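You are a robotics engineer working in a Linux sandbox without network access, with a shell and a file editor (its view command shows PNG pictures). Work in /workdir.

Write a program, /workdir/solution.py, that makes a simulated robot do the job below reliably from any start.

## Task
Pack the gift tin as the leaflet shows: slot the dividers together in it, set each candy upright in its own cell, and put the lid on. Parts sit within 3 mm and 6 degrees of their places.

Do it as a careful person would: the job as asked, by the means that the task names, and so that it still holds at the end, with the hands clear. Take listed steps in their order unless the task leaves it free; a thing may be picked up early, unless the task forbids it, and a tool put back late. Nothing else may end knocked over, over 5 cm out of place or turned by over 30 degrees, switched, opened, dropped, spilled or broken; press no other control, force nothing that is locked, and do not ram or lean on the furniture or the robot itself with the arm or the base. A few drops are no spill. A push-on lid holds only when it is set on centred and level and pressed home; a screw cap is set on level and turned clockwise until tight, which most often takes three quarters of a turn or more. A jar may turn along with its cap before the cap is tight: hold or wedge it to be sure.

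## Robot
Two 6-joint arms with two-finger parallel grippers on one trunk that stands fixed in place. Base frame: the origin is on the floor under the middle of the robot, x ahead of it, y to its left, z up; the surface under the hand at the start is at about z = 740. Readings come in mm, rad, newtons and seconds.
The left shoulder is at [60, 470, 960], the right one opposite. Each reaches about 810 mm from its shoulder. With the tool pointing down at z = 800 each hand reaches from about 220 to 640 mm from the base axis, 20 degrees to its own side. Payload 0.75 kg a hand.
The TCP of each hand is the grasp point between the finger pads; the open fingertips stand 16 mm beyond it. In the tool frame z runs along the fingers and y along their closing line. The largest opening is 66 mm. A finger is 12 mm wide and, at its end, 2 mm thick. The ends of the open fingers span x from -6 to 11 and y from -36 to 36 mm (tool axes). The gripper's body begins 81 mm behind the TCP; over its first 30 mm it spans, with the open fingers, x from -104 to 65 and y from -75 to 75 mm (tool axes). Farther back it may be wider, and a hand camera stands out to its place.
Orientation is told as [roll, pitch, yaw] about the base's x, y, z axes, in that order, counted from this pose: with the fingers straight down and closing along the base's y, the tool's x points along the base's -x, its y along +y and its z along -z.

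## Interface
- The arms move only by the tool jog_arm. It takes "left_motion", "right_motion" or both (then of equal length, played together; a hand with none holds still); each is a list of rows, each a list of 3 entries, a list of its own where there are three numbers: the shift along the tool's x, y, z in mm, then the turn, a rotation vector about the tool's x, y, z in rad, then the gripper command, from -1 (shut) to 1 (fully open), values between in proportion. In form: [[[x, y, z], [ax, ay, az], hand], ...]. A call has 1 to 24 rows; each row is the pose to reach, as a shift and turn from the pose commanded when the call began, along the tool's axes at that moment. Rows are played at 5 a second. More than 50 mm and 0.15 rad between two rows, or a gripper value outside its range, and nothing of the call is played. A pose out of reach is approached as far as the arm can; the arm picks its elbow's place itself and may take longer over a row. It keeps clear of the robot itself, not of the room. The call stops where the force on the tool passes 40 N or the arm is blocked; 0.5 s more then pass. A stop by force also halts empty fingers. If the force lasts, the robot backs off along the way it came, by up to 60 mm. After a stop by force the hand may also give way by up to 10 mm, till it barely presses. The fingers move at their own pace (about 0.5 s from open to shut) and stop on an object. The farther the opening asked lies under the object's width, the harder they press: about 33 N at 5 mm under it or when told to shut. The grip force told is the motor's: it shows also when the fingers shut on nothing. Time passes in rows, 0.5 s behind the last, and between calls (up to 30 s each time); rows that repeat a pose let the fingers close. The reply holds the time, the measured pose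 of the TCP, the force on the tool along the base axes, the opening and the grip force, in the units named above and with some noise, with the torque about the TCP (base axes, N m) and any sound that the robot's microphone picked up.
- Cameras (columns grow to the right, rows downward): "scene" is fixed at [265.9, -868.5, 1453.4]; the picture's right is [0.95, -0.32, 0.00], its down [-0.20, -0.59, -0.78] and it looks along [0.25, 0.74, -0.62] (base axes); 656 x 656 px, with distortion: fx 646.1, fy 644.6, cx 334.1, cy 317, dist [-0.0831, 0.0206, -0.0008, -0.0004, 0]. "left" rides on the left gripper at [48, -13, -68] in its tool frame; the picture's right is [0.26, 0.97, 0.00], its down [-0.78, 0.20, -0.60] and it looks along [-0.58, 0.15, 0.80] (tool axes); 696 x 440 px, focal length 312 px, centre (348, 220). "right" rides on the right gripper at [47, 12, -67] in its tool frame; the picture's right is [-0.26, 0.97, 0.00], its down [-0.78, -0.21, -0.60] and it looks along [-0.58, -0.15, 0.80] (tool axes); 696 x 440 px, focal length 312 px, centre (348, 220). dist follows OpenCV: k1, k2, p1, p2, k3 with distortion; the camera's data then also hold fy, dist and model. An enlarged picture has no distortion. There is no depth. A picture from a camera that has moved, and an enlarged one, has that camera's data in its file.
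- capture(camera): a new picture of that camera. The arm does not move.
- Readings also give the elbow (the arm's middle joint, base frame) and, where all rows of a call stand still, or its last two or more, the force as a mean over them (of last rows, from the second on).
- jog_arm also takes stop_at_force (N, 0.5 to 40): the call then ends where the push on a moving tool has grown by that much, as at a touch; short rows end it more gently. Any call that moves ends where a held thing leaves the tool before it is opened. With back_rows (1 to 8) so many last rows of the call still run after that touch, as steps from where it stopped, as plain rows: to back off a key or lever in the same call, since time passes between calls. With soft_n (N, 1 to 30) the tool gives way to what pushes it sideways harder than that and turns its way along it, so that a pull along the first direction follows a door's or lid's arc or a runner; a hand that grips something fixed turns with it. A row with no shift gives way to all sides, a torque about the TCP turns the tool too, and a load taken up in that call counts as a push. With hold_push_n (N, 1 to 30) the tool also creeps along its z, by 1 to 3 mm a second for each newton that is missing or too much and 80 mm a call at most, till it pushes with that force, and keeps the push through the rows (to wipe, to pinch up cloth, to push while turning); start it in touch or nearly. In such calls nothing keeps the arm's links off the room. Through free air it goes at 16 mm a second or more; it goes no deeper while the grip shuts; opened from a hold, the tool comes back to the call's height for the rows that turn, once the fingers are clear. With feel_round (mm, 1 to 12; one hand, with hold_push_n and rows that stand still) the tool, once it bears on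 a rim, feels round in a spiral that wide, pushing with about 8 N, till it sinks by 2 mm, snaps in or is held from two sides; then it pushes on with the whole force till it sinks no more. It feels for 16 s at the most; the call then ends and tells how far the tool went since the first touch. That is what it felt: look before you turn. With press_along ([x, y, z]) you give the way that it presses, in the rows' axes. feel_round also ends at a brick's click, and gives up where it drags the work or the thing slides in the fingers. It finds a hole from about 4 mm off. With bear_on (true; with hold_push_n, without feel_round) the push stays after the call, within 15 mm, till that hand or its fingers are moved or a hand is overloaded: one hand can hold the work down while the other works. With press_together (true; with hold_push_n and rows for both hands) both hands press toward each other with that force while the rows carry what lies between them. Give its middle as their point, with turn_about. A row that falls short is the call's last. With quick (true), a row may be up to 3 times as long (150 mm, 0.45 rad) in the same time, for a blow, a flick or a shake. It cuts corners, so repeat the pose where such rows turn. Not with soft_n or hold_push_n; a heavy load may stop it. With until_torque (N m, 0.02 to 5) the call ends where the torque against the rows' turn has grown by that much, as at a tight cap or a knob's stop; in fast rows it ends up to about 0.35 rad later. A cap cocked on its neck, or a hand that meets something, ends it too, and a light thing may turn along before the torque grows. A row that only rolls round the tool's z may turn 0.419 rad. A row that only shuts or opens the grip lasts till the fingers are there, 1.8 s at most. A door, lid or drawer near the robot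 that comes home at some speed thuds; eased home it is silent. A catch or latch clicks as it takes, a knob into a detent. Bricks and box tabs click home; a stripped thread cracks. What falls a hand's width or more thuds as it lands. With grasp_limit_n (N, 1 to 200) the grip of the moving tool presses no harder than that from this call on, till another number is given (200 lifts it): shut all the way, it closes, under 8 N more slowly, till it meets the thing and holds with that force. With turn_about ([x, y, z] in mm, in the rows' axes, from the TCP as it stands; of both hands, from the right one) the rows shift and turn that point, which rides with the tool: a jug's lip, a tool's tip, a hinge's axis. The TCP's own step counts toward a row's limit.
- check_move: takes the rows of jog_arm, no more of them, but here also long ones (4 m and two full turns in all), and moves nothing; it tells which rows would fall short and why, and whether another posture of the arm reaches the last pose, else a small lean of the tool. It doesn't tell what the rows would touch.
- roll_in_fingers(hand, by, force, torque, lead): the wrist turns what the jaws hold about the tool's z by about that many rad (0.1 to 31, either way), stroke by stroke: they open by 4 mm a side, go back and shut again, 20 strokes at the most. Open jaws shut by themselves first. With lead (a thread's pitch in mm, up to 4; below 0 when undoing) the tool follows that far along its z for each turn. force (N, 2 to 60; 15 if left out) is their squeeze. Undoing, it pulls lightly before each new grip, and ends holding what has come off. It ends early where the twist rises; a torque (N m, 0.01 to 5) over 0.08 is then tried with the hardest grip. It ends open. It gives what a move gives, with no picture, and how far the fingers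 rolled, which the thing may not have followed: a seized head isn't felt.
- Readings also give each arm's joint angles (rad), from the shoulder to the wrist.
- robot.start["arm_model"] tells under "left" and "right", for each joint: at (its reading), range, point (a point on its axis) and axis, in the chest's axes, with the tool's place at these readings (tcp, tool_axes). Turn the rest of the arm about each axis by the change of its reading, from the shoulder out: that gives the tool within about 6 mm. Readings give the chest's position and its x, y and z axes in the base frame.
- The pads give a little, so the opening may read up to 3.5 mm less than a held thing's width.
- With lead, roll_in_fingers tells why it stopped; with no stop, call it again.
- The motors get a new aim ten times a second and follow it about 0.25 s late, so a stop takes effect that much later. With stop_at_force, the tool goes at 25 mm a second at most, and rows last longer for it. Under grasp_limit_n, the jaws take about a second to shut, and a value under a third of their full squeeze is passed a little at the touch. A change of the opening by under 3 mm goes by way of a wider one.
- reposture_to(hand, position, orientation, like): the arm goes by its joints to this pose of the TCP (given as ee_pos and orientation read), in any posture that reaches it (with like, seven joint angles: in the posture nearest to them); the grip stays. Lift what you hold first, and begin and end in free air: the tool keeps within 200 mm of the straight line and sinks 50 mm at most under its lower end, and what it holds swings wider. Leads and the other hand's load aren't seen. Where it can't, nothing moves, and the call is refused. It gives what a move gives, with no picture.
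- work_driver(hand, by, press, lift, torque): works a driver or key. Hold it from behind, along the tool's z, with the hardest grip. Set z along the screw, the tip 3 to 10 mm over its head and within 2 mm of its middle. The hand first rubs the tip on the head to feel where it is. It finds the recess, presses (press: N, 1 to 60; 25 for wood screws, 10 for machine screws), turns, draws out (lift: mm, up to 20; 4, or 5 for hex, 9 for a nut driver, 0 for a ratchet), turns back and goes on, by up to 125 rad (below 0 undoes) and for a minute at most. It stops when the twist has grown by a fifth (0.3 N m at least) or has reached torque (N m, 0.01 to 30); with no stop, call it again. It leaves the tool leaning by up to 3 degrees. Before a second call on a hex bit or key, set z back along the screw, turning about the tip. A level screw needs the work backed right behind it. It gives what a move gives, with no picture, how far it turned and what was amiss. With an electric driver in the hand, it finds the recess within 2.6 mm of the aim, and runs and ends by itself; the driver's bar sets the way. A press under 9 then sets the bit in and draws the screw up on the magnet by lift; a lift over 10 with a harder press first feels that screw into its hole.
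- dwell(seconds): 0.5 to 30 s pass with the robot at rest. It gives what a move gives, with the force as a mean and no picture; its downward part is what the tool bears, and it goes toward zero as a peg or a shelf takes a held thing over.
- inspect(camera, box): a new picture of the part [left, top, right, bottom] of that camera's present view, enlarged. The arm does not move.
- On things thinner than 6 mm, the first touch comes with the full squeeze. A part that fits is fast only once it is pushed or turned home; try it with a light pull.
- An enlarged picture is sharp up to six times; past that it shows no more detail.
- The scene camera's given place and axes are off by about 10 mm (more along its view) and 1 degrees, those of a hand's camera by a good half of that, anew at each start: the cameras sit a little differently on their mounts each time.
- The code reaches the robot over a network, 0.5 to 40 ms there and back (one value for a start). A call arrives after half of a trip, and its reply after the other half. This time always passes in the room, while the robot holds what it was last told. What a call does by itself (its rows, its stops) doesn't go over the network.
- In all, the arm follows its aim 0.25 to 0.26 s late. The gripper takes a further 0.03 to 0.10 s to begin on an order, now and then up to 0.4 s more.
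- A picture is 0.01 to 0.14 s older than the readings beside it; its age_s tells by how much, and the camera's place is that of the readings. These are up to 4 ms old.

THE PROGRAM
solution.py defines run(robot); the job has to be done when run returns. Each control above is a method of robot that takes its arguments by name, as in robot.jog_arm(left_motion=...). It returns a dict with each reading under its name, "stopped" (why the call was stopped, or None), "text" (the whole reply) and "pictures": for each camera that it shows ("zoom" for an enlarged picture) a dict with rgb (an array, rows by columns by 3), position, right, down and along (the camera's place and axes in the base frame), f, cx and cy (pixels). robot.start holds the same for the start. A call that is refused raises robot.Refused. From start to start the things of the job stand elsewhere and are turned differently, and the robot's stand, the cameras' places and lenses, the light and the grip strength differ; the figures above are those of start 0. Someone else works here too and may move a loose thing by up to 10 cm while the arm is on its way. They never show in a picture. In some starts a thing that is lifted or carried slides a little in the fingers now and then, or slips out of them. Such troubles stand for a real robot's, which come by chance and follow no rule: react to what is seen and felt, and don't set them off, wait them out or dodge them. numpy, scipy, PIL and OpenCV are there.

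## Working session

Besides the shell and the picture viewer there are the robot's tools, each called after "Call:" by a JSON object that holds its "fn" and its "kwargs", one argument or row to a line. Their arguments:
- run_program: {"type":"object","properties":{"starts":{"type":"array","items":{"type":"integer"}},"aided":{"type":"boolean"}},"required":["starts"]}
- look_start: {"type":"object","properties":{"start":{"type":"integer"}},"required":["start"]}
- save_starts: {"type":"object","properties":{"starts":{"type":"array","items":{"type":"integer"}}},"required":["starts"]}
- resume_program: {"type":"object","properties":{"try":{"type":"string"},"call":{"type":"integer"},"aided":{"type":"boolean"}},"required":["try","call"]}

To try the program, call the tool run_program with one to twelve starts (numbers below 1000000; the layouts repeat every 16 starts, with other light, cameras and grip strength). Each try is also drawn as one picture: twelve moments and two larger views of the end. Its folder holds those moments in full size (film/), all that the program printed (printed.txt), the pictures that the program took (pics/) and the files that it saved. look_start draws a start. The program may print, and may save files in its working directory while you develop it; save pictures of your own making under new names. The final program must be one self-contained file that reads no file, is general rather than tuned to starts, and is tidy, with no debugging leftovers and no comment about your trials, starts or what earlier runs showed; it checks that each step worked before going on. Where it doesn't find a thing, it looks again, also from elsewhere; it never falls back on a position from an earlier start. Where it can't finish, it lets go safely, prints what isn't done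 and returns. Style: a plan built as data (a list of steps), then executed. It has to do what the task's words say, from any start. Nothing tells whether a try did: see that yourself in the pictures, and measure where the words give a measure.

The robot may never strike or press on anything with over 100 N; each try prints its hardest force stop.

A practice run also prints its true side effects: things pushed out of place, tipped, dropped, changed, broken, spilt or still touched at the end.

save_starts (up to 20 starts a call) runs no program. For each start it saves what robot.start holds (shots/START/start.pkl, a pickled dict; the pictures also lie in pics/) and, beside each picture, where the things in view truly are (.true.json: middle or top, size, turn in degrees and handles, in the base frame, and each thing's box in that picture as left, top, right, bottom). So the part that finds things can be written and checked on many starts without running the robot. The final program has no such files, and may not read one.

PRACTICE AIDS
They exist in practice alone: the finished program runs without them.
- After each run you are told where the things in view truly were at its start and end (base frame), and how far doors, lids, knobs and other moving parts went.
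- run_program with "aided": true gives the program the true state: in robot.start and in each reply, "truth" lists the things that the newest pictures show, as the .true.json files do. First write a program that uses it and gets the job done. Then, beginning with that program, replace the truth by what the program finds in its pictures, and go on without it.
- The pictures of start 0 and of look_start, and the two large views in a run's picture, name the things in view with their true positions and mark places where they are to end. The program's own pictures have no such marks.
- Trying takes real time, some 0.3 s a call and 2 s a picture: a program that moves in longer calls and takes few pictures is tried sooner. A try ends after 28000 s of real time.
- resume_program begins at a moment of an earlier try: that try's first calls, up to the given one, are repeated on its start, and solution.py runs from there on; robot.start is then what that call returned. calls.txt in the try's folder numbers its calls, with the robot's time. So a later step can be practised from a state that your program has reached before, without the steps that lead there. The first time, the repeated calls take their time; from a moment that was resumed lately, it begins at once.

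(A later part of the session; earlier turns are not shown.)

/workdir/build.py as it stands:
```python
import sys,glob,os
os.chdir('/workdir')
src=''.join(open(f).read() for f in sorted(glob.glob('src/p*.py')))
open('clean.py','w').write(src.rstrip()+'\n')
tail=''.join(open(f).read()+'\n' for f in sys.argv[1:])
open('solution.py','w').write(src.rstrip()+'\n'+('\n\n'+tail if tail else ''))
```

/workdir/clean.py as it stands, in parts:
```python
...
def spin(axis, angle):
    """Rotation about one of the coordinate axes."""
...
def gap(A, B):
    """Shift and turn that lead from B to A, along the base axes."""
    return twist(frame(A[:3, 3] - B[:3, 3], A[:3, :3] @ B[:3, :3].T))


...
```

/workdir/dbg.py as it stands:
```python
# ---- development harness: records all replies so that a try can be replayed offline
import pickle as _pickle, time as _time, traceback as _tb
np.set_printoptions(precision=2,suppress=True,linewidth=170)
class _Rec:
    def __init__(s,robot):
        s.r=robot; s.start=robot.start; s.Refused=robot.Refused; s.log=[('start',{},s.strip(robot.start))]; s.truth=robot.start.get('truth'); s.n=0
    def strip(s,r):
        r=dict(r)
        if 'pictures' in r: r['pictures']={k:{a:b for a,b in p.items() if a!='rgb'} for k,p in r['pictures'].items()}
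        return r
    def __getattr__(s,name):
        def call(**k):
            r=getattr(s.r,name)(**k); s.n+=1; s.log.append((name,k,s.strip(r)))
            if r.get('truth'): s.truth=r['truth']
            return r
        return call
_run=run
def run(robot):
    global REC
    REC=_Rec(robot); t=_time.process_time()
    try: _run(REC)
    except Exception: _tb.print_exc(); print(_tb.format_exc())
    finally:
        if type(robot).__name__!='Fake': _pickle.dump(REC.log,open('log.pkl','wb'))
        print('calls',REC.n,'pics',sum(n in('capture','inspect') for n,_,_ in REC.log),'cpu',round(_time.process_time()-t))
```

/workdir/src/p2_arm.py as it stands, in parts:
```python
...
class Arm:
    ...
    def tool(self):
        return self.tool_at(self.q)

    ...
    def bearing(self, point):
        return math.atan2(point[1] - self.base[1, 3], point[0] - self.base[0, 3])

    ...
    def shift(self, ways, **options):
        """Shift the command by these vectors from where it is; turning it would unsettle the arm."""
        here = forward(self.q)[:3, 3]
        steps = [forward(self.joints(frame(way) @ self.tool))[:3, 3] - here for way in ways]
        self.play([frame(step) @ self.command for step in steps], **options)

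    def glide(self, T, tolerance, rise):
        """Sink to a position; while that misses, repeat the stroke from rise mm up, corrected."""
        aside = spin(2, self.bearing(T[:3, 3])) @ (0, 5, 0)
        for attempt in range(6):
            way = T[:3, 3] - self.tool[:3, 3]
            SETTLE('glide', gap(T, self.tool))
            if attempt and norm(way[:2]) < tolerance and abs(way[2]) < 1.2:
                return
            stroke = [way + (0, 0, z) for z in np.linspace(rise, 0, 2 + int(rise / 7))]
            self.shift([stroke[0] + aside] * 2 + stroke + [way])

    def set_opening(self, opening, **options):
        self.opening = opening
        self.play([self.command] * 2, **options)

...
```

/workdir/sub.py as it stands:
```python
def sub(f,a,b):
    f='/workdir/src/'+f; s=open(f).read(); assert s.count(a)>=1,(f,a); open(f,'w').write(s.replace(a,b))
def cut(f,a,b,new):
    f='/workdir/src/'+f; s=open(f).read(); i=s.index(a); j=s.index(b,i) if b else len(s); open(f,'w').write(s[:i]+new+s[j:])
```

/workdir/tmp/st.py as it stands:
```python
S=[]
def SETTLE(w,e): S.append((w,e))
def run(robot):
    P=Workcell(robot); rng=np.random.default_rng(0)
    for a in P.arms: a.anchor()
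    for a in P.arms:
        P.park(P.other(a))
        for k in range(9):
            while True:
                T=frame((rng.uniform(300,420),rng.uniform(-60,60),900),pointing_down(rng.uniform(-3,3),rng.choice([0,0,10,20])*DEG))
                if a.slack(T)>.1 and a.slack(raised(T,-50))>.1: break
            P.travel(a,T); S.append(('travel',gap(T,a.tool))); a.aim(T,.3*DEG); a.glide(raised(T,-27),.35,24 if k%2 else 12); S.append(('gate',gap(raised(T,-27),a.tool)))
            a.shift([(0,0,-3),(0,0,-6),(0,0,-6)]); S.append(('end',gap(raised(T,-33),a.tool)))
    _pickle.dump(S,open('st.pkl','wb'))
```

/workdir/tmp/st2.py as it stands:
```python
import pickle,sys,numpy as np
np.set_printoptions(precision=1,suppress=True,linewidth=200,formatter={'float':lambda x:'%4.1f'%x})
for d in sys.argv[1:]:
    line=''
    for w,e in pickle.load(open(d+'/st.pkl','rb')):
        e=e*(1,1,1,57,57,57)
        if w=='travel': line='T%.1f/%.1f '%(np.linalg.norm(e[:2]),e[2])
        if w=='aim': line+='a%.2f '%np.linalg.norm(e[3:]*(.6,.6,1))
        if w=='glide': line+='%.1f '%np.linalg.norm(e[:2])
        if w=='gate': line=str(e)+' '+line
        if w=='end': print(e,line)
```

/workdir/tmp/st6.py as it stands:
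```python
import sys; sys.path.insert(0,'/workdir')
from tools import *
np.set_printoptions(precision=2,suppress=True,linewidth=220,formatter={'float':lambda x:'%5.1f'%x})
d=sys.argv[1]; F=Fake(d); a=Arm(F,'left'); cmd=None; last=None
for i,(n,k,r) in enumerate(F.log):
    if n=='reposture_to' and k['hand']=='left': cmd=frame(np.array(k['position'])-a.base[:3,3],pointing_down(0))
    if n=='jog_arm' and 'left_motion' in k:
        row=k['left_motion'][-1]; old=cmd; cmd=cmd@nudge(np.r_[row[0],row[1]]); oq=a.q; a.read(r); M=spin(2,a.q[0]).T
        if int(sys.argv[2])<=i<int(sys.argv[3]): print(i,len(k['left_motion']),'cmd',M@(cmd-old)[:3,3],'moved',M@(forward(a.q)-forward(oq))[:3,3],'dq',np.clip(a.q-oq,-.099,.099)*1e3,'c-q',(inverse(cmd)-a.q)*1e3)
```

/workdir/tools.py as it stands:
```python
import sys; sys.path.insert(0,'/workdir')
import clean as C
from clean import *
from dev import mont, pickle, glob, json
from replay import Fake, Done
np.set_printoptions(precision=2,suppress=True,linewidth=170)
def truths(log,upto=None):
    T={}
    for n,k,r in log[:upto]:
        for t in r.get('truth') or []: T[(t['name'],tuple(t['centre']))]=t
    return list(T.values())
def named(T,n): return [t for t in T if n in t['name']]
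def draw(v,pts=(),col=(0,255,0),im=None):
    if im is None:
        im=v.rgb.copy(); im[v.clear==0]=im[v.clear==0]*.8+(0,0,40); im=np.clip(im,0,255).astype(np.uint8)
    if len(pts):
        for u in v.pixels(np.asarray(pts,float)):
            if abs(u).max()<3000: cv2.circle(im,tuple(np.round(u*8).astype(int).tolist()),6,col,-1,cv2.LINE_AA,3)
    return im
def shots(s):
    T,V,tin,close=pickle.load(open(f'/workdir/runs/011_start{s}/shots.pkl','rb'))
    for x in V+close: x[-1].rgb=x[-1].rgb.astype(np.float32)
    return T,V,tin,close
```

```bash
cd /workdir; python tmp/st6.py runs/018_start7 4 62
```

```text
5 14 cmd [170.5 -76.1 -137.3] moved [169.0 -73.9 -127.8] dq [-99.0  99.0 -99.0   2.5 -68.1 -99.0] c-q [ -3.2 -15.0   8.9  -2.1 -13.9  -5.7]
6 5 cmd [ -1.9  -0.3  -2.4] moved [ -1.4  -1.2  -1.0] dq [ -2.7  -2.8   8.5   1.1  -2.7  -2.8] c-q [ -0.6 -12.2   8.4  -4.7 -11.2  -2.9]
7 6 cmd [ -0.2   0.1 -27.2] moved [ -0.8  -0.2 -25.5] dq [ -0.7  11.2  66.0   0.8 -84.2  -1.1] c-q [  0.4  -2.5  -3.5  -5.6  -1.9  -1.4]
8 6 cmd [  0.6   0.4  -1.7] moved [  2.2   1.6  -0.7] dq [  2.9   9.8 -15.7  -0.0   5.9   3.0] c-q [ -1.9  -8.0  10.1  -5.5 -10.0  -3.7]
9 6 cmd [ -1.5  -1.2  -1.0] moved [ -3.4  -1.2  -5.9] dq [ -2.3  -0.7  21.6   0.4 -11.8  -2.4] c-q [ -1.9 -12.7   1.9  -5.9  -6.2  -3.5]
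10 6 cmd [  1.8  -0.1   4.9] moved [  1.2  -0.8   3.9] dq [ -1.5   1.0 -15.1  -0.0  14.2  -1.4] c-q [ -0.5 -10.6  -5.3  -5.9  -1.0  -2.2]
11 6 cmd [  0.7   0.7   1.0] moved [  2.0   1.1   3.8] dq [  2.1   0.7 -14.3  -0.2   8.6   2.2] c-q [ -1.2  -9.3   1.9  -5.7  -4.5  -3.0]
12 6 cmd [ -1.3  -0.3  -2.8] moved [ -1.8  -0.8  -4.6] dq [ -1.5  -0.6  16.8   0.1 -13.2  -1.6] c-q [ -0.4 -11.9   0.5  -5.8  -3.5  -2.1]
13 3 cmd [  0.0   0.0  -6.0] moved [ -0.2  -0.1  -4.3] dq [ -0.1   1.0  13.0  -0.1 -16.9  -0.2] c-q [ -0.3  -7.1  -2.6  -5.7  -2.3  -1.9]
14 24 cmd [ 21.7 -20.5  23.0] moved [ 20.6 -19.6  19.2] dq [-36.0  81.3 -99.0  -1.1  99.0  99.0] c-q [ -3.2  -9.2 -10.6  -1.5   0.3   2.6]
15 17 cmd [  8.9 -13.2  12.6] moved [ 10.2 -13.5  13.3] dq [-23.3  46.0 -99.0  -2.3  78.5  99.0] c-q [ -2.8  -6.7 -12.8  -0.8   6.0  -0.2]
16 5 cmd [ -1.0  -0.3  -2.4] moved [  0.1  -1.6   1.1] dq [ -3.9   4.9 -13.0   2.8  11.6  -2.9] c-q [  1.0 -11.6   8.2  -5.1  -8.6  -1.3]
17 8 cmd [ -0.3   1.0 -27.5] moved [ -0.8   1.8 -27.9] dq [  3.8   4.1  85.3  -1.8 -90.3   3.7] c-q [ -1.0  -8.6   1.2  -3.4  -3.7  -3.1]
18 8 cmd [  0.5  -0.8   0.4] moved [  0.8  -0.7  -0.3] dq [ -1.2   4.6  -7.8   0.0   3.2   0.8] c-q [ -1.2 -10.5   2.5  -3.3  -3.2  -5.4]
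19 3 cmd [  0.0   0.0  -6.0] moved [  0.6   0.0  -3.5] dq [ -0.2   3.8   4.6   0.8 -10.2  -0.3] c-q [ -1.0 -10.8  11.3  -4.2  -9.9  -5.0]
20 18 cmd [-80.7 -44.9  50.9] moved [-84.1 -46.3  31.4] dq [ 33.2 -99.0  99.0 -99.0 -63.2 -99.0] c-q [  2.0 -41.9  -5.5  -5.4   0.5  -7.8]
21 5 cmd [ -2.1  -2.0 -18.7] moved [  1.8   0.2   2.7] dq [ -0.4   0.6 -11.1   2.2   5.9  -4.1] c-q [ -1.7  -4.1   5.6  -7.6  -5.4  -3.7]
22 5 cmd [ -0.7  -0.6  -1.7] moved [ -1.3  -1.0  -3.8] dq [ -0.8   4.0   7.4  -3.7  -4.8  -3.1] c-q [ -0.7  -6.5   2.5  -7.6  -2.9  -1.5]
23 6 cmd [  0.1   0.1 -26.1] moved [ -0.5   0.0 -25.5] dq [ -0.1  28.8  38.5  -4.4 -62.9  18.9] c-q [ -0.4  -4.5   1.1  -8.0  -3.8   3.2]
24 6 cmd [  0.6   0.1  -0.6] moved [  0.9  -0.0  -0.7] dq [  0.7   4.4  -5.0  -1.8   1.5   0.9] c-q [ -0.9  -6.2   3.2  -6.2  -5.2   2.5]
25 3 cmd [  0.0   0.0  -6.0] moved [ -0.1  -0.0  -6.4] dq [ -0.3   9.4   5.8  -0.4 -12.3   2.9] c-q [ -0.6  -7.8   4.8  -7.1  -7.1   5.0]
26 10 cmd [ 64.2   1.7  37.5] moved [ 63.1   1.8  32.9] dq [-61.3  99.0 -99.0  99.0  99.0 -99.0] c-q [ -3.2 -10.0  -6.6   1.5  -0.5  -0.1]
27 5 cmd [ -1.1  -0.6  -2.3] moved [ -0.5  -0.8   0.5] dq [ -4.1  -2.9   3.0   7.2  -0.4  -2.2] c-q [  0.9  -7.0  -1.6  -8.7  -3.1   2.1]
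28 8 cmd [  0.4   0.2 -26.9] moved [  0.3   0.5 -25.8] dq [  1.2  13.3  61.5  -1.5 -76.7   6.4] c-q [ -0.1  -3.7  -4.3  -7.9  -0.8   8.7]
29 8 cmd [  0.1  -0.3  -1.1] moved [  0.2  -0.2  -0.3] dq [ -0.4   1.2  -1.3  -0.0   0.0  -0.4] c-q [ -0.3  -3.6  -1.7  -8.0  -3.4   9.0]
30 3 cmd [  0.0   0.0  -6.0] moved [ -0.2   0.0  -5.6] dq [ -0.1   1.3  16.3   0.2 -19.3   4.6] c-q [ -0.1  -0.3  -6.4  -8.4  -0.0   7.1]
31 24 cmd [-22.2  -1.6  45.2] moved [-23.7  -2.3  21.4] dq [-45.4 -99.0  99.0  99.0 -75.3 -99.0] c-q [ -1.3 -49.5   0.6  -1.3  -3.0  -1.9]
32 14 cmd [-12.9  -0.8   8.5] moved [-12.0   0.1   9.9] dq [-17.7 -69.4  89.8  47.9 -36.5 -99.0] c-q [ -3.9 -48.0   0.5   1.5  -1.4  -9.1]
33 5 cmd [ -1.8  -0.6 -20.2] moved [ -0.8  -0.7   3.0] dq [ -1.4  -5.5  -0.5   0.0   6.0   0.6] c-q [ -2.6  -3.4   0.9  -1.5  -7.4  -9.7]
34 5 cmd [  0.2  -0.2  -1.5] moved [  0.8  -0.4  -0.7] dq [ -1.9   2.7  -2.5   2.7  -1.4  -9.4] c-q [ -1.0  -4.1   4.8  -4.2  -9.5  -4.9]
35 6 cmd [ -0.5   0.2 -28.8] moved [ -0.2   0.6 -30.7] dq [  1.2  30.1  52.2   0.1 -82.3   0.9] c-q [ -1.9  -7.0   3.6  -4.2  -5.3  -5.3]
36 6 cmd [ -0.2  -0.4   1.9] moved [ -0.8  -1.3   0.9] dq [ -2.1  -0.4  -2.5  -0.9   7.9  -1.8] c-q [ -0.6  -9.6   4.7  -3.3  -8.9  -4.4]
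37 6 cmd [  0.6   0.8   1.0] moved [ -0.4   1.4  -0.3] dq [  2.6  -1.0   2.9   0.0  -1.9   2.6] c-q [ -1.7  -7.4  -3.7  -3.3  -2.6  -5.4]
38 6 cmd [  1.0  -0.5   1.3] moved [  2.4  -1.2   4.0] dq [ -2.5   2.0 -17.6   0.1  12.4  -2.5] c-q [ -0.2  -7.2   5.4  -3.5  -8.8  -4.0]
39 6 cmd [ -1.4   0.7  -2.7] moved [ -1.9   1.2  -4.1] dq [  2.7  -0.2  14.7  -1.1 -11.7   3.0] c-q [ -1.6  -9.2   4.1  -2.4  -8.3  -5.6]
40 6 cmd [  0.5  -0.5   1.4] moved [ -0.6  -0.0  -0.1] dq [ -0.1  -0.4   1.1   0.2   1.6  -0.2] c-q [ -2.4  -8.8  -2.0  -2.6  -4.9  -6.4]
41 3 cmd [  0.0   0.0  -6.0] moved [  1.3  -0.3  -3.1] dq [ -0.5   2.9   5.7  -0.3 -16.1  -0.4] c-q [ -1.9  -4.8   1.1  -2.3  -4.2  -6.0]
42 24 cmd [ -5.2  31.2  32.0] moved [ -8.6  29.2  19.4] dq [ 80.2  -1.6 -61.2 -61.8  99.0  99.0] c-q [  2.5 -18.1 -19.2  -3.9  10.5   3.6]
43 19 cmd [ -6.4  19.2  13.5] moved [ -5.1  19.2  18.9] dq [ 55.8  -0.8 -57.1 -44.4  99.0  99.0] c-q [  1.7 -12.8 -10.4  -3.3   1.7   1.2]
44 5 cmd [ -2.5  -2.0 -12.2] moved [ -0.4   0.9  -4.2] dq [  0.4  10.3  -3.5   3.8   3.7   2.8] c-q [ -2.7  -3.3   1.1  -7.1  -5.0  -5.6]
45 5 cmd [ -0.1  -0.9  -1.5] moved [  0.8  -1.9  -1.3] dq [ -2.3   2.3   0.2  -3.7  -5.3  -2.8] c-q [ -0.7  -3.4   2.4  -6.8  -1.8  -5.0]
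46 8 cmd [ -1.0   0.4 -28.2] moved [ -2.8   0.4 -28.9] dq [  2.5  20.1  63.6  -5.2 -78.9   5.1] c-q [ -2.4  -0.6  -5.9  -2.5  -0.5  -0.4]
47 8 cmd [  1.8   0.0   0.7] moved [  4.0   0.2   0.2] dq [  0.3  15.4 -28.8   0.3  13.4  -1.2] c-q [ -2.7  -9.6   8.9  -2.6  -6.3  -0.0]
48 8 cmd [ -2.2  -0.1   0.5] moved [ -5.3  -0.5  -6.9] dq [ -0.8  -0.8  26.9  -0.7 -11.1   1.2] c-q [ -2.2 -17.9  -3.2  -2.1  -0.9  -0.9]
49 8 cmd [  3.1   0.3   7.4] moved [  4.3   0.9  11.2] dq [  1.1  -0.9 -37.9   1.9  32.1  -3.4] c-q [ -2.6 -12.7   1.4  -3.5  -4.1  -0.1]
50 8 cmd [ -1.2  -0.5  -3.8] moved [ -1.9  -0.8  -4.9] dq [ -1.4  -0.4  17.9  -0.8 -15.4   0.6] c-q [ -2.2 -13.3  -1.7  -3.0  -2.6  -0.1]
51 8 cmd [  0.7   0.3   1.1] moved [  0.9   0.3   1.8] dq [  0.9   1.0  -8.1  -0.6   6.5   0.2] c-q [ -2.6 -12.9   0.0  -2.2  -4.1  -0.3]
52 3 cmd [  0.0   0.0  -6.0] moved [  0.2  -0.3  -3.0] dq [ -0.5  -1.2  11.9  -0.4 -17.1   0.8] c-q [ -2.1  -5.4  -2.7  -2.1  -2.5   0.6]
53 24 cmd [ 34.7   5.4  18.5] moved [ 33.9   5.0  13.8] dq [-47.7  99.0 -99.0  99.0  99.0 -99.0] c-q [ -2.7 -11.0  -7.8   2.0   0.2  -7.2]
54 21 cmd [ 19.9   2.2  14.3] moved [ 19.7   2.1  14.2] dq [-37.5  81.8 -99.0  99.0  92.9 -99.0] c-q [ -2.6  -4.7 -19.0   3.4   6.2  -3.1]
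55 5 cmd [ -1.0  -0.6  -2.4] moved [  1.7   0.6   2.2] dq [  0.0   2.7 -12.6   3.0   3.3   1.7] c-q [ -2.6  -7.4   1.6  -2.6  -0.1  -4.8]
56 6 cmd [ -0.9  -0.5 -27.9] moved [ -2.1  -0.1 -30.2] dq [ -0.4  -0.1  99.0  -0.0 -97.2 -15.4] c-q [ -3.2  -5.9  -9.3  -3.2   6.5  -3.7]
57 6 cmd [  1.2  -0.4   2.3] moved [  1.8  -1.1   4.9] dq [ -2.0   8.3 -32.3  -0.2  24.0   1.6] c-q [ -2.0  -7.8   3.2  -3.1  -4.1  -4.2]
58 6 cmd [ -0.6   0.7  -2.6] moved [ -0.1   0.6  -2.9] dq [  1.0   0.7   8.3   0.1  -9.1  -0.4] c-q [ -1.7 -10.9   8.1  -3.1  -5.9  -4.2]
59 6 cmd [ -0.5   0.1   0.3] moved [ -3.5  -0.1  -7.0] dq [  0.1   0.4  23.5  -0.9  -9.2  -1.5] c-q [ -1.6 -14.3 -10.7  -2.1   1.6  -2.7]
60 6 cmd [  3.1   0.3   7.3] moved [  4.7   0.5  15.1] dq [  0.9   3.0 -57.2   0.3  38.5   7.0] c-q [ -2.1  -0.6  -9.8  -2.3   2.2  -3.5]
61 6 cmd [ -1.7  -0.3  -7.8] moved [ -2.1  -0.8 -12.7] dq [ -1.5   1.4  40.3   0.1 -34.1  -5.6] c-q [ -1.1  -9.8  -9.2  -2.5   3.5  -3.2]
```

```bash
cd /workdir; cat > tmp/e.py <<'E'
import sys; sys.path.insert(0,'/workdir')
from sub import *
cut('p2_arm.py',"    def glide(","    def set_opening",'''    def glide(self, T):
        """Sink to a position in short stages, each of which makes up for the drift of the last.

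        Outward corrections are kept small, because they would reverse the elbow.
        """
        axes, last = spin(2, self.bearing(T[:3, 3])), math.inf
        for _ in range(24):
            out, across, up = (T[:3, 3] - self.tool[:3, 3]) @ axes
            SETTLE('glide', gap(T, self.tool))
            if up > -0.8:
                break
            drop = min(8, max(1.5, -0.25 * up))
            stuck = abs(across) > 0.2 and abs(across - last) < 0.15
            self.shift([axes @ (min(out, 0.3 * drop), across + 0.5 * stuck * np.sign(across), -drop)] * 2)
            last = across

''')
E
python tmp/e.py; sed -i 's/a.glide(raised(T,-27),.35,24 if k%2 else 12)/a.glide(raised(T,-27))/' tmp/st.py; python build.py tmp/st.py dbg.py
```

```text
(no output)
```

Call:
{"fn": "run_program", "kwargs": {
  "starts": [7]
}}

```text
start 7: the program ran to its end; ended at 296 s after 221 calls; force stops 0; side effects: none; picture: runs/019_start7/film.png
truly, at the start (base frame, mm): gift tin middle [561.0, 142.0, 761.0], turned -180.0 degrees; short divider middle [424.0, 405.0, 756.0], turned -20.0 degrees; long divider middle [410.0, 367.0, 756.0], turned -20.0 degrees; short divider middle [397.0, 329.0, 756.0], turned -20.0 degrees; long divider middle [383.0, 292.0, 756.0], turned -20.0 degrees; pecan praline middle [434.0, -324.0, 755.0], turned -172.0 degrees; divinity candy middle [654.0, -320.0, 755.0], turned 134.0 degrees; pecan chocolate middle [386.0, 111.0, 755.0], turned -65.0 degrees; pecan praline middle [535.0, -158.0, 759.0], turned -110.0 degrees; foil truffle middle [316.0, 69.0, 755.0], turned -164.0 degrees; pecan praline middle [314.0, -74.0, 755.0], turned 98.0 degrees; pecan chocolate middle [598.0, 1.0, 755.0], turned 25.0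 degrees; divinity candy middle [572.0, -89.0, 759.0], turned 3.0 degrees; pecan praline middle [685.0, -229.0, 755.0], turned -56.0 degrees; window lid middle [734.0, 407.0, 759.0], turned -4.0 degrees; candy tray middle [473.0, -169.0, 744.0], turned -90.0 degrees
truly, at the end (base frame, mm): gift tin middle [561.0, 142.0, 761.0], turned -180.0 degrees; short divider middle [424.0, 405.0, 756.0], turned -20.0 degrees; long divider middle [410.0, 367.0, 756.0], turned -20.0 degrees; short divider middle [397.0, 329.0, 756.0], turned -20.0 degrees; long divider middle [383.0, 292.0, 756.0], turned -20.0 degrees; pecan praline middle [434.0, -324.0, 755.0], turned -172.0 degrees; divinity candy middle [654.0, -320.0, 755.0], turned 134.0 degrees; pecan chocolate middle [386.0, 111.0, 755.0], turned -65.0 degrees; pecan praline middle [535.0, -158.0, 759.0], turned -110.0 degrees; foil truffle middle [316.0, 69.0, 755.0], turned -164.0 degrees; pecan praline middle [314.0, -74.0, 755.0], turned 98.0 degrees; pecan chocolate middle [598.0, 1.0, 755.0], turned 25.0 degrees; divinity candy middle [572.0, -89.0, 759.0], turned 3.0 degrees; pecan praline middle [685.0, -229.0, 755.0], turned -56.0 degrees; window lid middle [734.0, 407.0, 759.0], turned -4.0 degrees; candy tray middle [473.0, -169.0, 744.0], turned -90.0 degrees
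calls 221 pics 0 cpu 1
```

```bash
cd /workdir; python tmp/st2.py runs/019*
```

```text
[ 0.3 -0.2 -0.1 -0.1  0.1  0.2] [ 0.1  0.0 -0.1 -0.1  0.2  0.2] T0.8/-1.2 a0.22 0.7 0.3 0.3 0.3 0.3 0.8 0.4 0.3 0.2 0.1 0.1 
[ 0.5  0.1 -1.3 -0.0  0.2 -0.0] [ 0.1 -0.2 -0.7 -0.0  0.2 -0.0] T0.8/0.6 a0.10 0.7 0.8 1.3 0.9 0.9 0.7 0.9 0.9 0.2 0.2 
[-0.1  0.3 -1.2  0.2  0.1 -0.2] [-0.3  0.2 -0.6  0.1  0.1 -0.2] T1.2/0.1 a0.28 0.1 1.0 1.1 0.9 0.7 0.9 0.7 0.2 0.5 0.3 
[ 0.4 -0.3 -3.5 -0.3  0.1 -0.4] [ 0.8 -1.1  0.6 -0.5 -0.1 -0.3] T0.5/1.0 a0.14 1.0 1.2 0.9 1.1 0.8 0.7 0.9 1.3 
[-1.2  1.0 -1.9  0.1 -0.1  0.0] [-0.1 -0.5 -0.3 -0.2 -0.2  0.0] T0.6/-0.7 a0.16 1.7 1.0 0.9 1.1 1.2 0.9 0.8 0.6 0.5 
[-0.2  0.2 -1.9 -0.1  0.1 -0.3] [ 0.8 -0.8 -0.5 -0.2 -0.1 -0.1] T1.4/-6.7 a0.12 1.1 0.4 1.0 0.2 0.2 0.1 1.5 1.4 1.2 
[-0.7  0.7 -1.4 -0.1 -0.1  0.1] [-0.0 -0.5  1.7 -0.3 -0.3  0.1] T0.6/0.8 a0.21 0.8 0.6 0.6 0.5 0.9 1.5 1.4 1.5 0.5 
[ 0.1  0.4 -2.6  0.1  0.0  0.1] [-0.3 -0.2 -0.8 -0.1 -0.0  0.0] T0.7/0.3 a0.08 1.1 0.7 0.4 0.5 0.3 1.1 1.0 1.1 0.4 
[-0.8  0.7 -0.7  0.2  0.1  0.2] [-0.3 -0.1 -0.4  0.2  0.1  0.2] T0.3/0.9 a0.25 0.8 0.3 0.3 0.3 0.3 0.5 0.7 0.1 0.4 0.3 
[ 0.8  0.1 -0.6  0.1 -0.1  0.0] [ 1.1 -0.3  1.9  0.3 -0.2  0.0] T0.6/0.9 a0.10 0.8 0.3 0.6 1.0 1.1 0.6 0.4 1.3 1.6 1.1 
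[-0.1 -0.8 -1.2 -0.1  0.2 -0.1] [ 0.3 -0.3  0.6  0.1  0.1 -0.0] T0.4/0.9 a0.15 1.8 1.3 0.7 0.7 0.8 0.4 0.3 0.4 0.6 0.4 
[ 0.2  0.7 -0.5  0.2 -0.0 -0.0] [-0.4  0.2 -0.6  0.1  0.1 -0.1] T1.5/3.2 a0.10 0.2 0.1 0.2 0.3 0.5 0.3 0.2 0.6 0.4 0.5 
[-0.7 -1.4 -1.9  0.3  0.2  0.2] [ 0.8  0.4  1.9  0.7 -0.1  0.1] T0.2/1.4 a0.17 0.6 0.3 0.5 0.6 0.6 0.5 0.8 0.9 0.9 
[ 0.6 -0.6 -2.1 -0.0  0.3  0.0] [ 0.4 -0.7 -0.7 -0.0  0.3 -0.1] T1.8/3.5 a0.25 1.6 1.2 1.5 1.3 0.9 0.2 0.3 0.8 0.8 
[-0.3 -0.6 -1.5  0.3  0.4  0.0] [ 0.2 -0.2 -0.3  0.4  0.3  0.1] T1.5/0.8 a0.18 0.8 0.8 0.5 1.1 1.0 0.8 0.9 0.9 0.5 0.3 
[ 0.3 -0.5 -1.6  0.0  0.2 -0.0] [ 1.2  0.7  1.3  0.4 -0.2 -0.0] T1.6/1.4 a0.13 1.7 1.0 1.4 1.1 0.6 0.7 0.5 0.5 0.8 1.3 
[ 0.7 -0.3 -0.9  0.3  0.2  0.0] [ 1.2  0.0  0.0  0.3  0.0  0.1] T1.3/0.4 a0.16 1.3 1.0 1.3 1.3 0.2 0.4 0.2 1.5 1.2 1.2 
[ 1.2  0.0  0.3 -0.2  0.1  0.2] [ 0.9 -0.3  1.3 -0.1  0.1  0.2] T0.1/0.9 a0.20 0.6 0.5 0.7 0.6 0.7 0.5 0.4 0.6 0.7 1.1 0.9 
```

```bash
cd /workdir; python tmp/st6.py runs/019_start7 16 90
```

```text
16 2 cmd [  0.1   0.0  -1.5] moved [  0.1  -0.1  -1.5] dq [ -0.1   1.8   1.9   0.0  -3.6  -0.1] c-q [  3.3  -5.8   4.6  -5.7  -8.7   1.6]
17 3 cmd [  0.0   0.0  -6.0] moved [ -0.3  -0.0  -6.0] dq [  0.7   4.9  11.6  -2.0 -16.4   1.1] c-q [  2.6  -4.8   2.7  -3.6  -7.9   0.5]
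18 24 cmd [ 22.1 -22.7  25.6] moved [ 20.2 -20.0  19.7] dq [-36.8  72.8 -99.0  -0.7  99.0  99.0] c-q [ -3.4  -0.5 -24.9  -0.6  12.7   6.4]
19 17 cmd [  8.8 -13.3  12.5] moved [  9.5 -13.6  12.6] dq [-24.4  53.3 -99.0   0.4  92.7  99.0] c-q [ -2.4  -5.1 -15.9  -1.8   4.7   4.2]
20 5 cmd [ -1.0  -0.3  -2.4] moved [  0.8   0.1   3.0] dq [ -0.2   2.4 -14.5   0.8  10.3   1.8] c-q [ -2.2  -7.4   6.6  -4.1  -8.6  -1.6]
21 2 cmd [ -0.2  -0.6  -7.3] moved [ -0.8  -1.3  -8.5] dq [ -2.3  -0.7  29.7   0.1 -26.8  -2.4] c-q [ -1.0  -7.2   2.3  -4.2  -6.7  -0.3]
22 2 cmd [  0.5   0.7  -5.2] moved [  1.4  -0.3  -4.2] dq [ -0.7   5.8   3.1   0.3 -12.0  -0.8] c-q [  0.8  -8.2   7.7  -4.6  -7.9   1.6]
23 2 cmd [ -0.8   1.0  -4.2] moved [ -1.3   0.2  -6.9] dq [  0.5  -1.7  26.2  -0.3 -21.4   0.4] c-q [  2.1 -10.1   2.1  -4.3  -3.6   3.0]
24 2 cmd [  0.5   0.8  -2.5] moved [  0.5  -0.1  -0.8] dq [ -0.2   0.8   1.1  -0.1  -4.2  -0.2] c-q [  3.7  -6.8   1.4  -4.2  -4.0   4.6]
25 2 cmd [ -0.0   1.4  -2.2] moved [  0.2   1.6  -2.6] dq [  2.7   1.1   6.7   0.4  -8.6   0.6] c-q [  3.5  -6.9   0.4  -4.6  -2.0   6.4]
26 2 cmd [ -0.2  -0.7  -1.6] moved [ -0.4   0.1  -1.7] dq [  0.4  -0.3   6.3  -0.4  -5.1   0.4] c-q [  1.9  -6.8  -0.1  -4.2  -2.5   4.8]
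27 2 cmd [  0.2  -1.3  -1.5] moved [  0.5   0.0  -0.7] dq [  0.0   3.3  -4.0  -0.0   0.7   0.0] c-q [ -0.5  -8.1   5.0  -4.2  -6.3   2.4]
28 2 cmd [ -0.3  -1.4  -1.5] moved [ -0.5  -1.0  -2.1] dq [ -1.8  -1.6  10.1   0.0  -8.5   0.2] c-q [ -1.1  -7.3   1.5  -4.2  -3.6  -0.2]
29 2 cmd [  0.2   0.2  -1.5] moved [ -0.0   0.1  -1.2] dq [  0.2   0.6   3.0   0.0  -3.5   0.2] c-q [ -1.1  -5.9  -0.1  -4.2  -3.4  -0.1]
30 3 cmd [  0.0   0.0  -6.0] moved [  0.0  -0.5  -5.4] dq [ -1.0   2.4  13.5   0.4 -16.8  -1.1] c-q [ -0.1  -4.8  -0.3  -4.6  -3.4   1.0]
31 18 cmd [-80.4 -44.8  51.4] moved [-81.1 -46.5  31.6] dq [ 33.1 -99.0  99.0 -99.0 -45.0 -99.0] c-q [  3.4 -51.5  10.1  -6.1  -8.8  -4.3]
32 5 cmd [ -2.1  -2.0 -18.7] moved [ -1.2   0.0   1.6] dq [  0.6 -13.7  18.1  -2.2 -14.3  -1.4] c-q [ -1.2   0.6  -8.0  -3.9   5.6  -2.9]
33 2 cmd [  0.0  -0.1  -7.1] moved [ -0.3  -1.0  -8.4] dq [ -1.2  10.4  11.7  -3.6 -18.3   3.9] c-q [ -0.2  -2.0  -8.7  -1.5   6.0  -0.6]
34 2 cmd [  0.3   0.9  -5.0] moved [  0.1  -0.2  -4.3] dq [ -0.2   8.8   0.0  -0.8  -3.6   3.8] c-q [  1.8  -4.0  -3.1  -1.2  -1.5   1.5]
35 2 cmd [  0.2   1.1  -3.9] moved [  0.9   0.6  -4.3] dq [  1.0   8.8  -0.5  -0.2  -6.9   5.6] c-q [  3.0  -7.4   1.7  -1.5  -3.1   1.2]
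36 2 cmd [ -0.7   0.6  -2.9] moved [ -0.3   1.1  -2.6] dq [  2.0   0.7   7.7  -0.0  -9.2   5.6] c-q [  2.1  -7.1   2.4  -2.0  -2.4  -0.1]
37 2 cmd [ -0.4  -0.5  -2.2] moved [ -1.0   0.1  -2.4] dq [  0.4  -1.0  10.3  -0.9  -9.3   1.7] c-q [  0.6  -4.7  -2.5  -1.7   0.1  -0.5]
38 2 cmd [  0.3  -1.2  -1.6] moved [  0.4  -0.0  -1.0] dq [ -0.0   2.5  -0.9  -0.1  -1.5   0.5] c-q [ -1.6  -4.1  -1.4  -2.1  -2.2  -1.9]
39 2 cmd [  0.2  -1.2  -1.5] moved [  0.1  -0.5  -1.5] dq [ -0.8   3.5  -0.7  -0.7  -1.3  -1.5] c-q [ -3.1  -5.0   0.1  -2.0  -4.8  -1.3]
40 2 cmd [  0.1  -0.2  -1.5] moved [  0.6  -0.2  -1.8] dq [ -0.9   2.5   1.5   0.7  -6.6   0.3] c-q [ -2.6  -5.2  -0.2  -2.9  -1.5  -0.8]
41 2 cmd [ -0.5   0.0  -1.5] moved [ -0.2   0.1  -1.6] dq [  0.7   1.3   3.5  -1.5  -4.6   0.7] c-q [ -3.3  -6.2   1.1  -1.8  -1.7   0.3]
42 3 cmd [  0.0   0.0  -6.0] moved [ -0.0  -0.2  -5.4] dq [ -0.2   5.6   9.1  -2.1 -15.8   5.1] c-q [ -3.1  -4.1  -0.6  -1.0  -0.2   0.5]
43 10 cmd [ 64.4   2.0  36.4] moved [ 62.6   0.8  30.8] dq [-64.7  99.0 -99.0  99.0  99.0 -99.0] c-q [ -0.6  -7.9 -11.6  -0.4   3.1   0.0]
44 5 cmd [ -1.1  -0.6  -2.3] moved [  0.5   1.3   3.3] dq [  1.7   1.1 -13.4   2.0  11.8  -0.4] c-q [ -2.3  -9.0   9.7  -5.4 -11.8   0.4]
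45 2 cmd [ -0.3  -0.9  -7.3] moved [  0.1  -2.1  -7.1] dq [ -4.3   2.2  19.3   1.5 -22.8  -2.8] c-q [  0.4  -9.9  12.4  -7.2 -12.2   5.5]
46 2 cmd [ -0.4   1.1  -5.6] moved [ -0.7   0.4  -5.9] dq [  1.2   0.4  19.2  -1.8 -17.8   3.5] c-q [  1.2  -9.4  10.2  -5.5 -11.6   7.0]
47 2 cmd [  0.4   0.8  -4.1] moved [ -0.2  -0.1  -5.2] dq [ -0.2   2.2  13.4  -0.1 -15.2   3.3] c-q [  2.8  -7.3   2.4  -5.4  -5.9   6.8]
48 2 cmd [  0.6   1.4  -2.8] moved [  0.0   1.5  -4.1] dq [  2.8   9.5  -3.9  -0.2   1.1   2.8] c-q [  2.5 -11.9   6.4  -5.2 -11.5   7.3]
49 2 cmd [  0.5  -0.6  -1.8] moved [  0.9   0.0  -0.5] dq [ -0.0  -2.1   5.3   0.2  -9.7  -0.5] c-q [  1.4  -6.2  -0.0  -5.4  -4.6   7.2]
50 2 cmd [ -0.4  -1.2  -1.6] moved [ -0.0   0.1  -2.3] dq [  0.1   3.3   1.5   0.5  -3.0  -0.2] c-q [ -0.7 -10.4   5.7  -6.0  -8.1   6.4]
51 2 cmd [ -0.3  -1.3  -1.5] moved [ -1.6  -0.8  -4.8] dq [ -1.2  -0.4  17.2  -1.1 -12.3   1.7] c-q [ -1.8 -10.7  -5.0  -5.1  -1.8   3.4]
52 3 cmd [  0.0   0.0  -6.0] moved [  0.9  -0.1  -1.9] dq [ -0.5   1.1   4.0   0.6  -9.9  -1.7] c-q [ -1.4  -7.5   3.0  -6.0  -8.1   7.9]
53 24 cmd [-21.8  -1.1  42.5] moved [-22.7  -1.2  19.6] dq [-41.2 -99.0  99.0  99.0 -88.6 -99.0] c-q [ -5.8 -50.3   1.0   6.5  -0.1  -8.8]
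54 14 cmd [-12.8  -0.7   7.8] moved [-12.7  -1.3  10.6] dq [-21.4 -70.1  88.4  51.2 -31.3 -99.0] c-q [ -4.8 -48.8   6.0   6.8  -8.4  -6.1]
55 5 cmd [ -1.8  -0.6 -20.2] moved [  0.8   0.7   2.2] dq [ -0.3  -2.4  -3.2   4.1   0.8   0.8] c-q [ -4.6  -7.3   9.2  -0.3  -9.2  -7.0]
56 2 cmd [ -1.3  -1.1  -7.5] moved [ -2.1  -0.5  -8.7] dq [ -1.0  -0.3  30.4  -0.0 -30.0   0.0] c-q [ -5.7  -5.2   1.2  -0.3  -3.3  -9.1]
57 2 cmd [  0.8  -0.6  -5.3] moved [  0.5  -1.4  -4.4] dq [ -2.7   6.0   4.5   0.0 -10.5  -2.7] c-q [ -4.1  -2.9   0.3  -0.3  -4.7  -7.5]
58 2 cmd [  0.4   0.8  -4.2] moved [  0.5  -0.3  -5.4] dq [ -0.6   7.4   5.4  -0.0 -12.8  -0.6] c-q [ -1.9  -4.7  -0.6  -0.3  -2.0  -5.3]
59 2 cmd [ -0.1   1.1  -2.9] moved [ -0.7   0.0  -2.7] dq [  0.3   1.7   6.3  -0.7  -6.1   0.6] c-q [ -0.1  -4.0  -1.3   0.4  -3.8  -3.6]
60 2 cmd [  0.5   1.6  -2.2] moved [ -0.3   1.5  -3.5] dq [  2.6   5.8   1.7   0.5  -3.1   1.5] c-q [  0.4  -5.6  -3.1  -0.1  -4.9  -2.1]
61 2 cmd [  0.4  -0.4  -1.5] moved [  0.1  -0.2  -2.0] dq [ -0.2   3.3   1.0  -0.4  -3.4  -0.1] c-q [ -0.1  -5.7  -4.7   0.3  -4.2  -2.6]
62 2 cmd [  0.4  -0.2  -1.5] moved [  0.4   0.3  -0.7] dq [  0.6   2.3  -1.8   0.0  -0.6   0.6] c-q [ -1.1  -4.7  -3.6   0.3  -6.2  -3.6]
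63 2 cmd [  0.3  -0.5  -1.5] moved [ -0.1  -0.2  -2.2] dq [ -0.3   2.1   3.9  -0.0  -6.0  -2.3] c-q [ -1.7  -4.0  -7.3   0.3  -3.2  -2.3]
64 3 cmd [  0.0   0.0  -6.0] moved [  1.8   0.2  -4.4] dq [  0.4   7.8   1.2  -0.1 -14.4   0.5] c-q [ -2.2  -5.2   0.3   0.4  -4.3  -2.7]
65 24 cmd [ -6.1  30.7  31.3] moved [-10.1  29.3  19.2] dq [ 80.6  -3.2 -57.1 -63.0  99.0  99.0] c-q [  1.0 -19.2 -17.5  -1.1   4.1   2.2]
66 19 cmd [ -6.8  19.1  13.2] moved [ -4.0  19.1  18.6] dq [ 55.4  -0.5 -56.7 -44.2  99.0  99.0] c-q [ -0.1 -16.0  -5.1   0.4  -1.4   3.4]
67 5 cmd [ -2.5  -2.0 -12.2] moved [ -0.8   0.3  -6.0] dq [ -0.5  10.9   1.7   2.8  -1.5   0.7] c-q [ -3.6  -7.1   1.2  -2.4  -2.9  -1.3]
68 2 cmd [ -0.5  -1.0  -6.9] moved [ -0.8  -0.9  -6.1] dq [ -1.7   2.0  17.2  -0.4 -19.3   0.4] c-q [ -3.8  -5.1   0.4  -2.4  -4.1  -1.3]
69 2 cmd [  0.4  -0.1  -5.4] moved [  1.3   0.1  -5.1] dq [ -0.2   8.5   1.8   0.8 -12.1  -1.1] c-q [ -3.8  -7.3   5.8  -3.4  -5.4   1.1]
70 2 cmd [ -1.0  -0.2  -4.1] moved [ -1.2  -0.2  -3.8] dq [ -0.6   1.2  11.1   0.2  -9.5   0.7] c-q [ -3.6  -8.6   8.9  -3.8 -10.0   1.6]
71 2 cmd [  0.2   0.0  -3.2] moved [  0.3  -0.1  -3.1] dq [  0.0   1.8   7.1  -0.8 -11.9  -0.9] c-q [ -3.6  -6.5   5.7  -3.1  -5.8   3.4]
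72 2 cmd [ -0.1   0.1  -2.4] moved [ -0.1   0.1  -2.0] dq [  0.1   1.7   3.8  -0.1  -5.4   0.7] c-q [ -3.5  -6.2   6.5  -3.1  -7.0   3.7]
73 2 cmd [ -0.0   0.1  -1.9] moved [ -1.5  -0.3  -3.2] dq [ -0.6  -0.1  11.5   0.1  -8.6   0.5] c-q [ -2.7  -4.3  -1.7  -3.3  -3.4   3.8]
74 2 cmd [  0.5   0.4  -1.5] moved [  0.1   0.1  -1.2] dq [  0.3   3.3  -1.7  -0.3   0.7   1.5] c-q [ -2.2  -4.2  -1.0  -3.0  -6.4   3.3]
75 2 cmd [  0.5   0.8  -1.5] moved [  0.2   0.1  -2.7] dq [  0.5   5.1   0.3  -0.9  -3.5   3.2] c-q [ -1.2  -5.9  -2.3  -1.9  -5.1   1.9]
76 3 cmd [  0.0   0.0  -6.0] moved [  1.4   0.2  -4.6] dq [ -0.2   7.3   2.1   1.2 -13.4  -1.3] c-q [ -1.1  -6.7   4.5  -3.3  -7.1   4.9]
77 24 cmd [ 36.0   5.0  20.9] moved [ 33.0   4.5  15.6] dq [-46.5  99.0 -99.0  99.0  99.0 -99.0] c-q [ -3.2  -0.5 -24.6   5.3  10.4  -7.1]
78 21 cmd [ 19.8   2.2  15.0] moved [ 20.9   2.6  14.7] dq [-37.9  87.3 -99.0  99.0  99.0 -99.0] c-q [ -2.1   0.7 -27.5   1.7  14.0  -2.3]
79 5 cmd [ -1.0  -0.6  -2.4] moved [  0.1  -0.6  -0.5] dq [ -1.4   4.0  -5.7   0.7   4.3   0.9] c-q [ -0.8  -3.3 -13.8  -2.0   6.7  -3.2]
80 2 cmd [  0.5   0.6  -6.4] moved [  0.7   0.0  -4.3] dq [ -0.1  -0.6  15.3   0.3 -19.0  -2.3] c-q [  0.4   1.3 -15.2  -2.4   7.8  -2.6]
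81 2 cmd [ -0.2   1.1  -5.3] moved [ -0.1  -0.0  -5.8] dq [ -0.1   0.2  18.9  -0.1 -19.1  -1.9] c-q [  2.3   0.3 -14.8  -2.3   8.3  -1.5]
82 2 cmd [ -0.1   1.1  -3.9] moved [  0.1   0.1  -2.7] dq [  0.1   1.2   6.7  -0.0  -7.8  -1.0] c-q [  4.0  -0.5  -9.4  -2.2   3.4  -0.5]
83 2 cmd [ -0.1   1.0  -3.2] moved [ -0.9   0.1  -5.1] dq [  0.5  -1.9  20.6  -0.9 -17.2  -0.4] c-q [  5.3   1.6 -19.6  -1.2   9.9   0.1]
84 2 cmd [  0.5   0.9  -1.9] moved [ -0.3   1.5  -2.5] dq [  2.5   6.2  -3.2   0.4   1.9   0.0] c-q [  4.4  -0.4 -17.9  -1.6   5.1   1.2]
85 2 cmd [  0.5  -1.1  -1.5] moved [  0.1  -0.1  -1.3] dq [  0.2   2.9  -1.3  -0.9  -0.3   1.9] c-q [  2.3   0.5 -19.0  -0.9   4.2  -2.8]
86 2 cmd [  0.5  -1.5  -1.5] moved [ -0.1   0.1  -3.1] dq [ -0.2   3.8   3.3   0.9  -4.8  -3.2] c-q [ -0.2   0.7 -25.0  -2.0   8.0  -2.4]
87 2 cmd [  0.5  -1.6  -1.5] moved [  0.6  -0.7  -2.6] dq [ -0.9   7.5  -5.7  -1.3   0.2  -2.1] c-q [ -2.0  -2.7 -22.2  -1.0   7.0  -3.2]
88 3 cmd [  0.0   0.0  -6.0] moved [  1.4  -0.1  -2.9] dq [ -0.4   3.9   2.1   0.8 -10.9  -2.2] c-q [ -1.6  -3.8  -9.4  -1.9   0.6  -3.5]
89 14 cmd [-40.9 -53.4  50.7] moved [-40.7 -53.5  31.3] dq [-43.3 -99.0  99.0 -99.0 -99.0  99.0] c-q [ -1.5 -52.3   9.3  -1.4 -11.0   9.3]
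```

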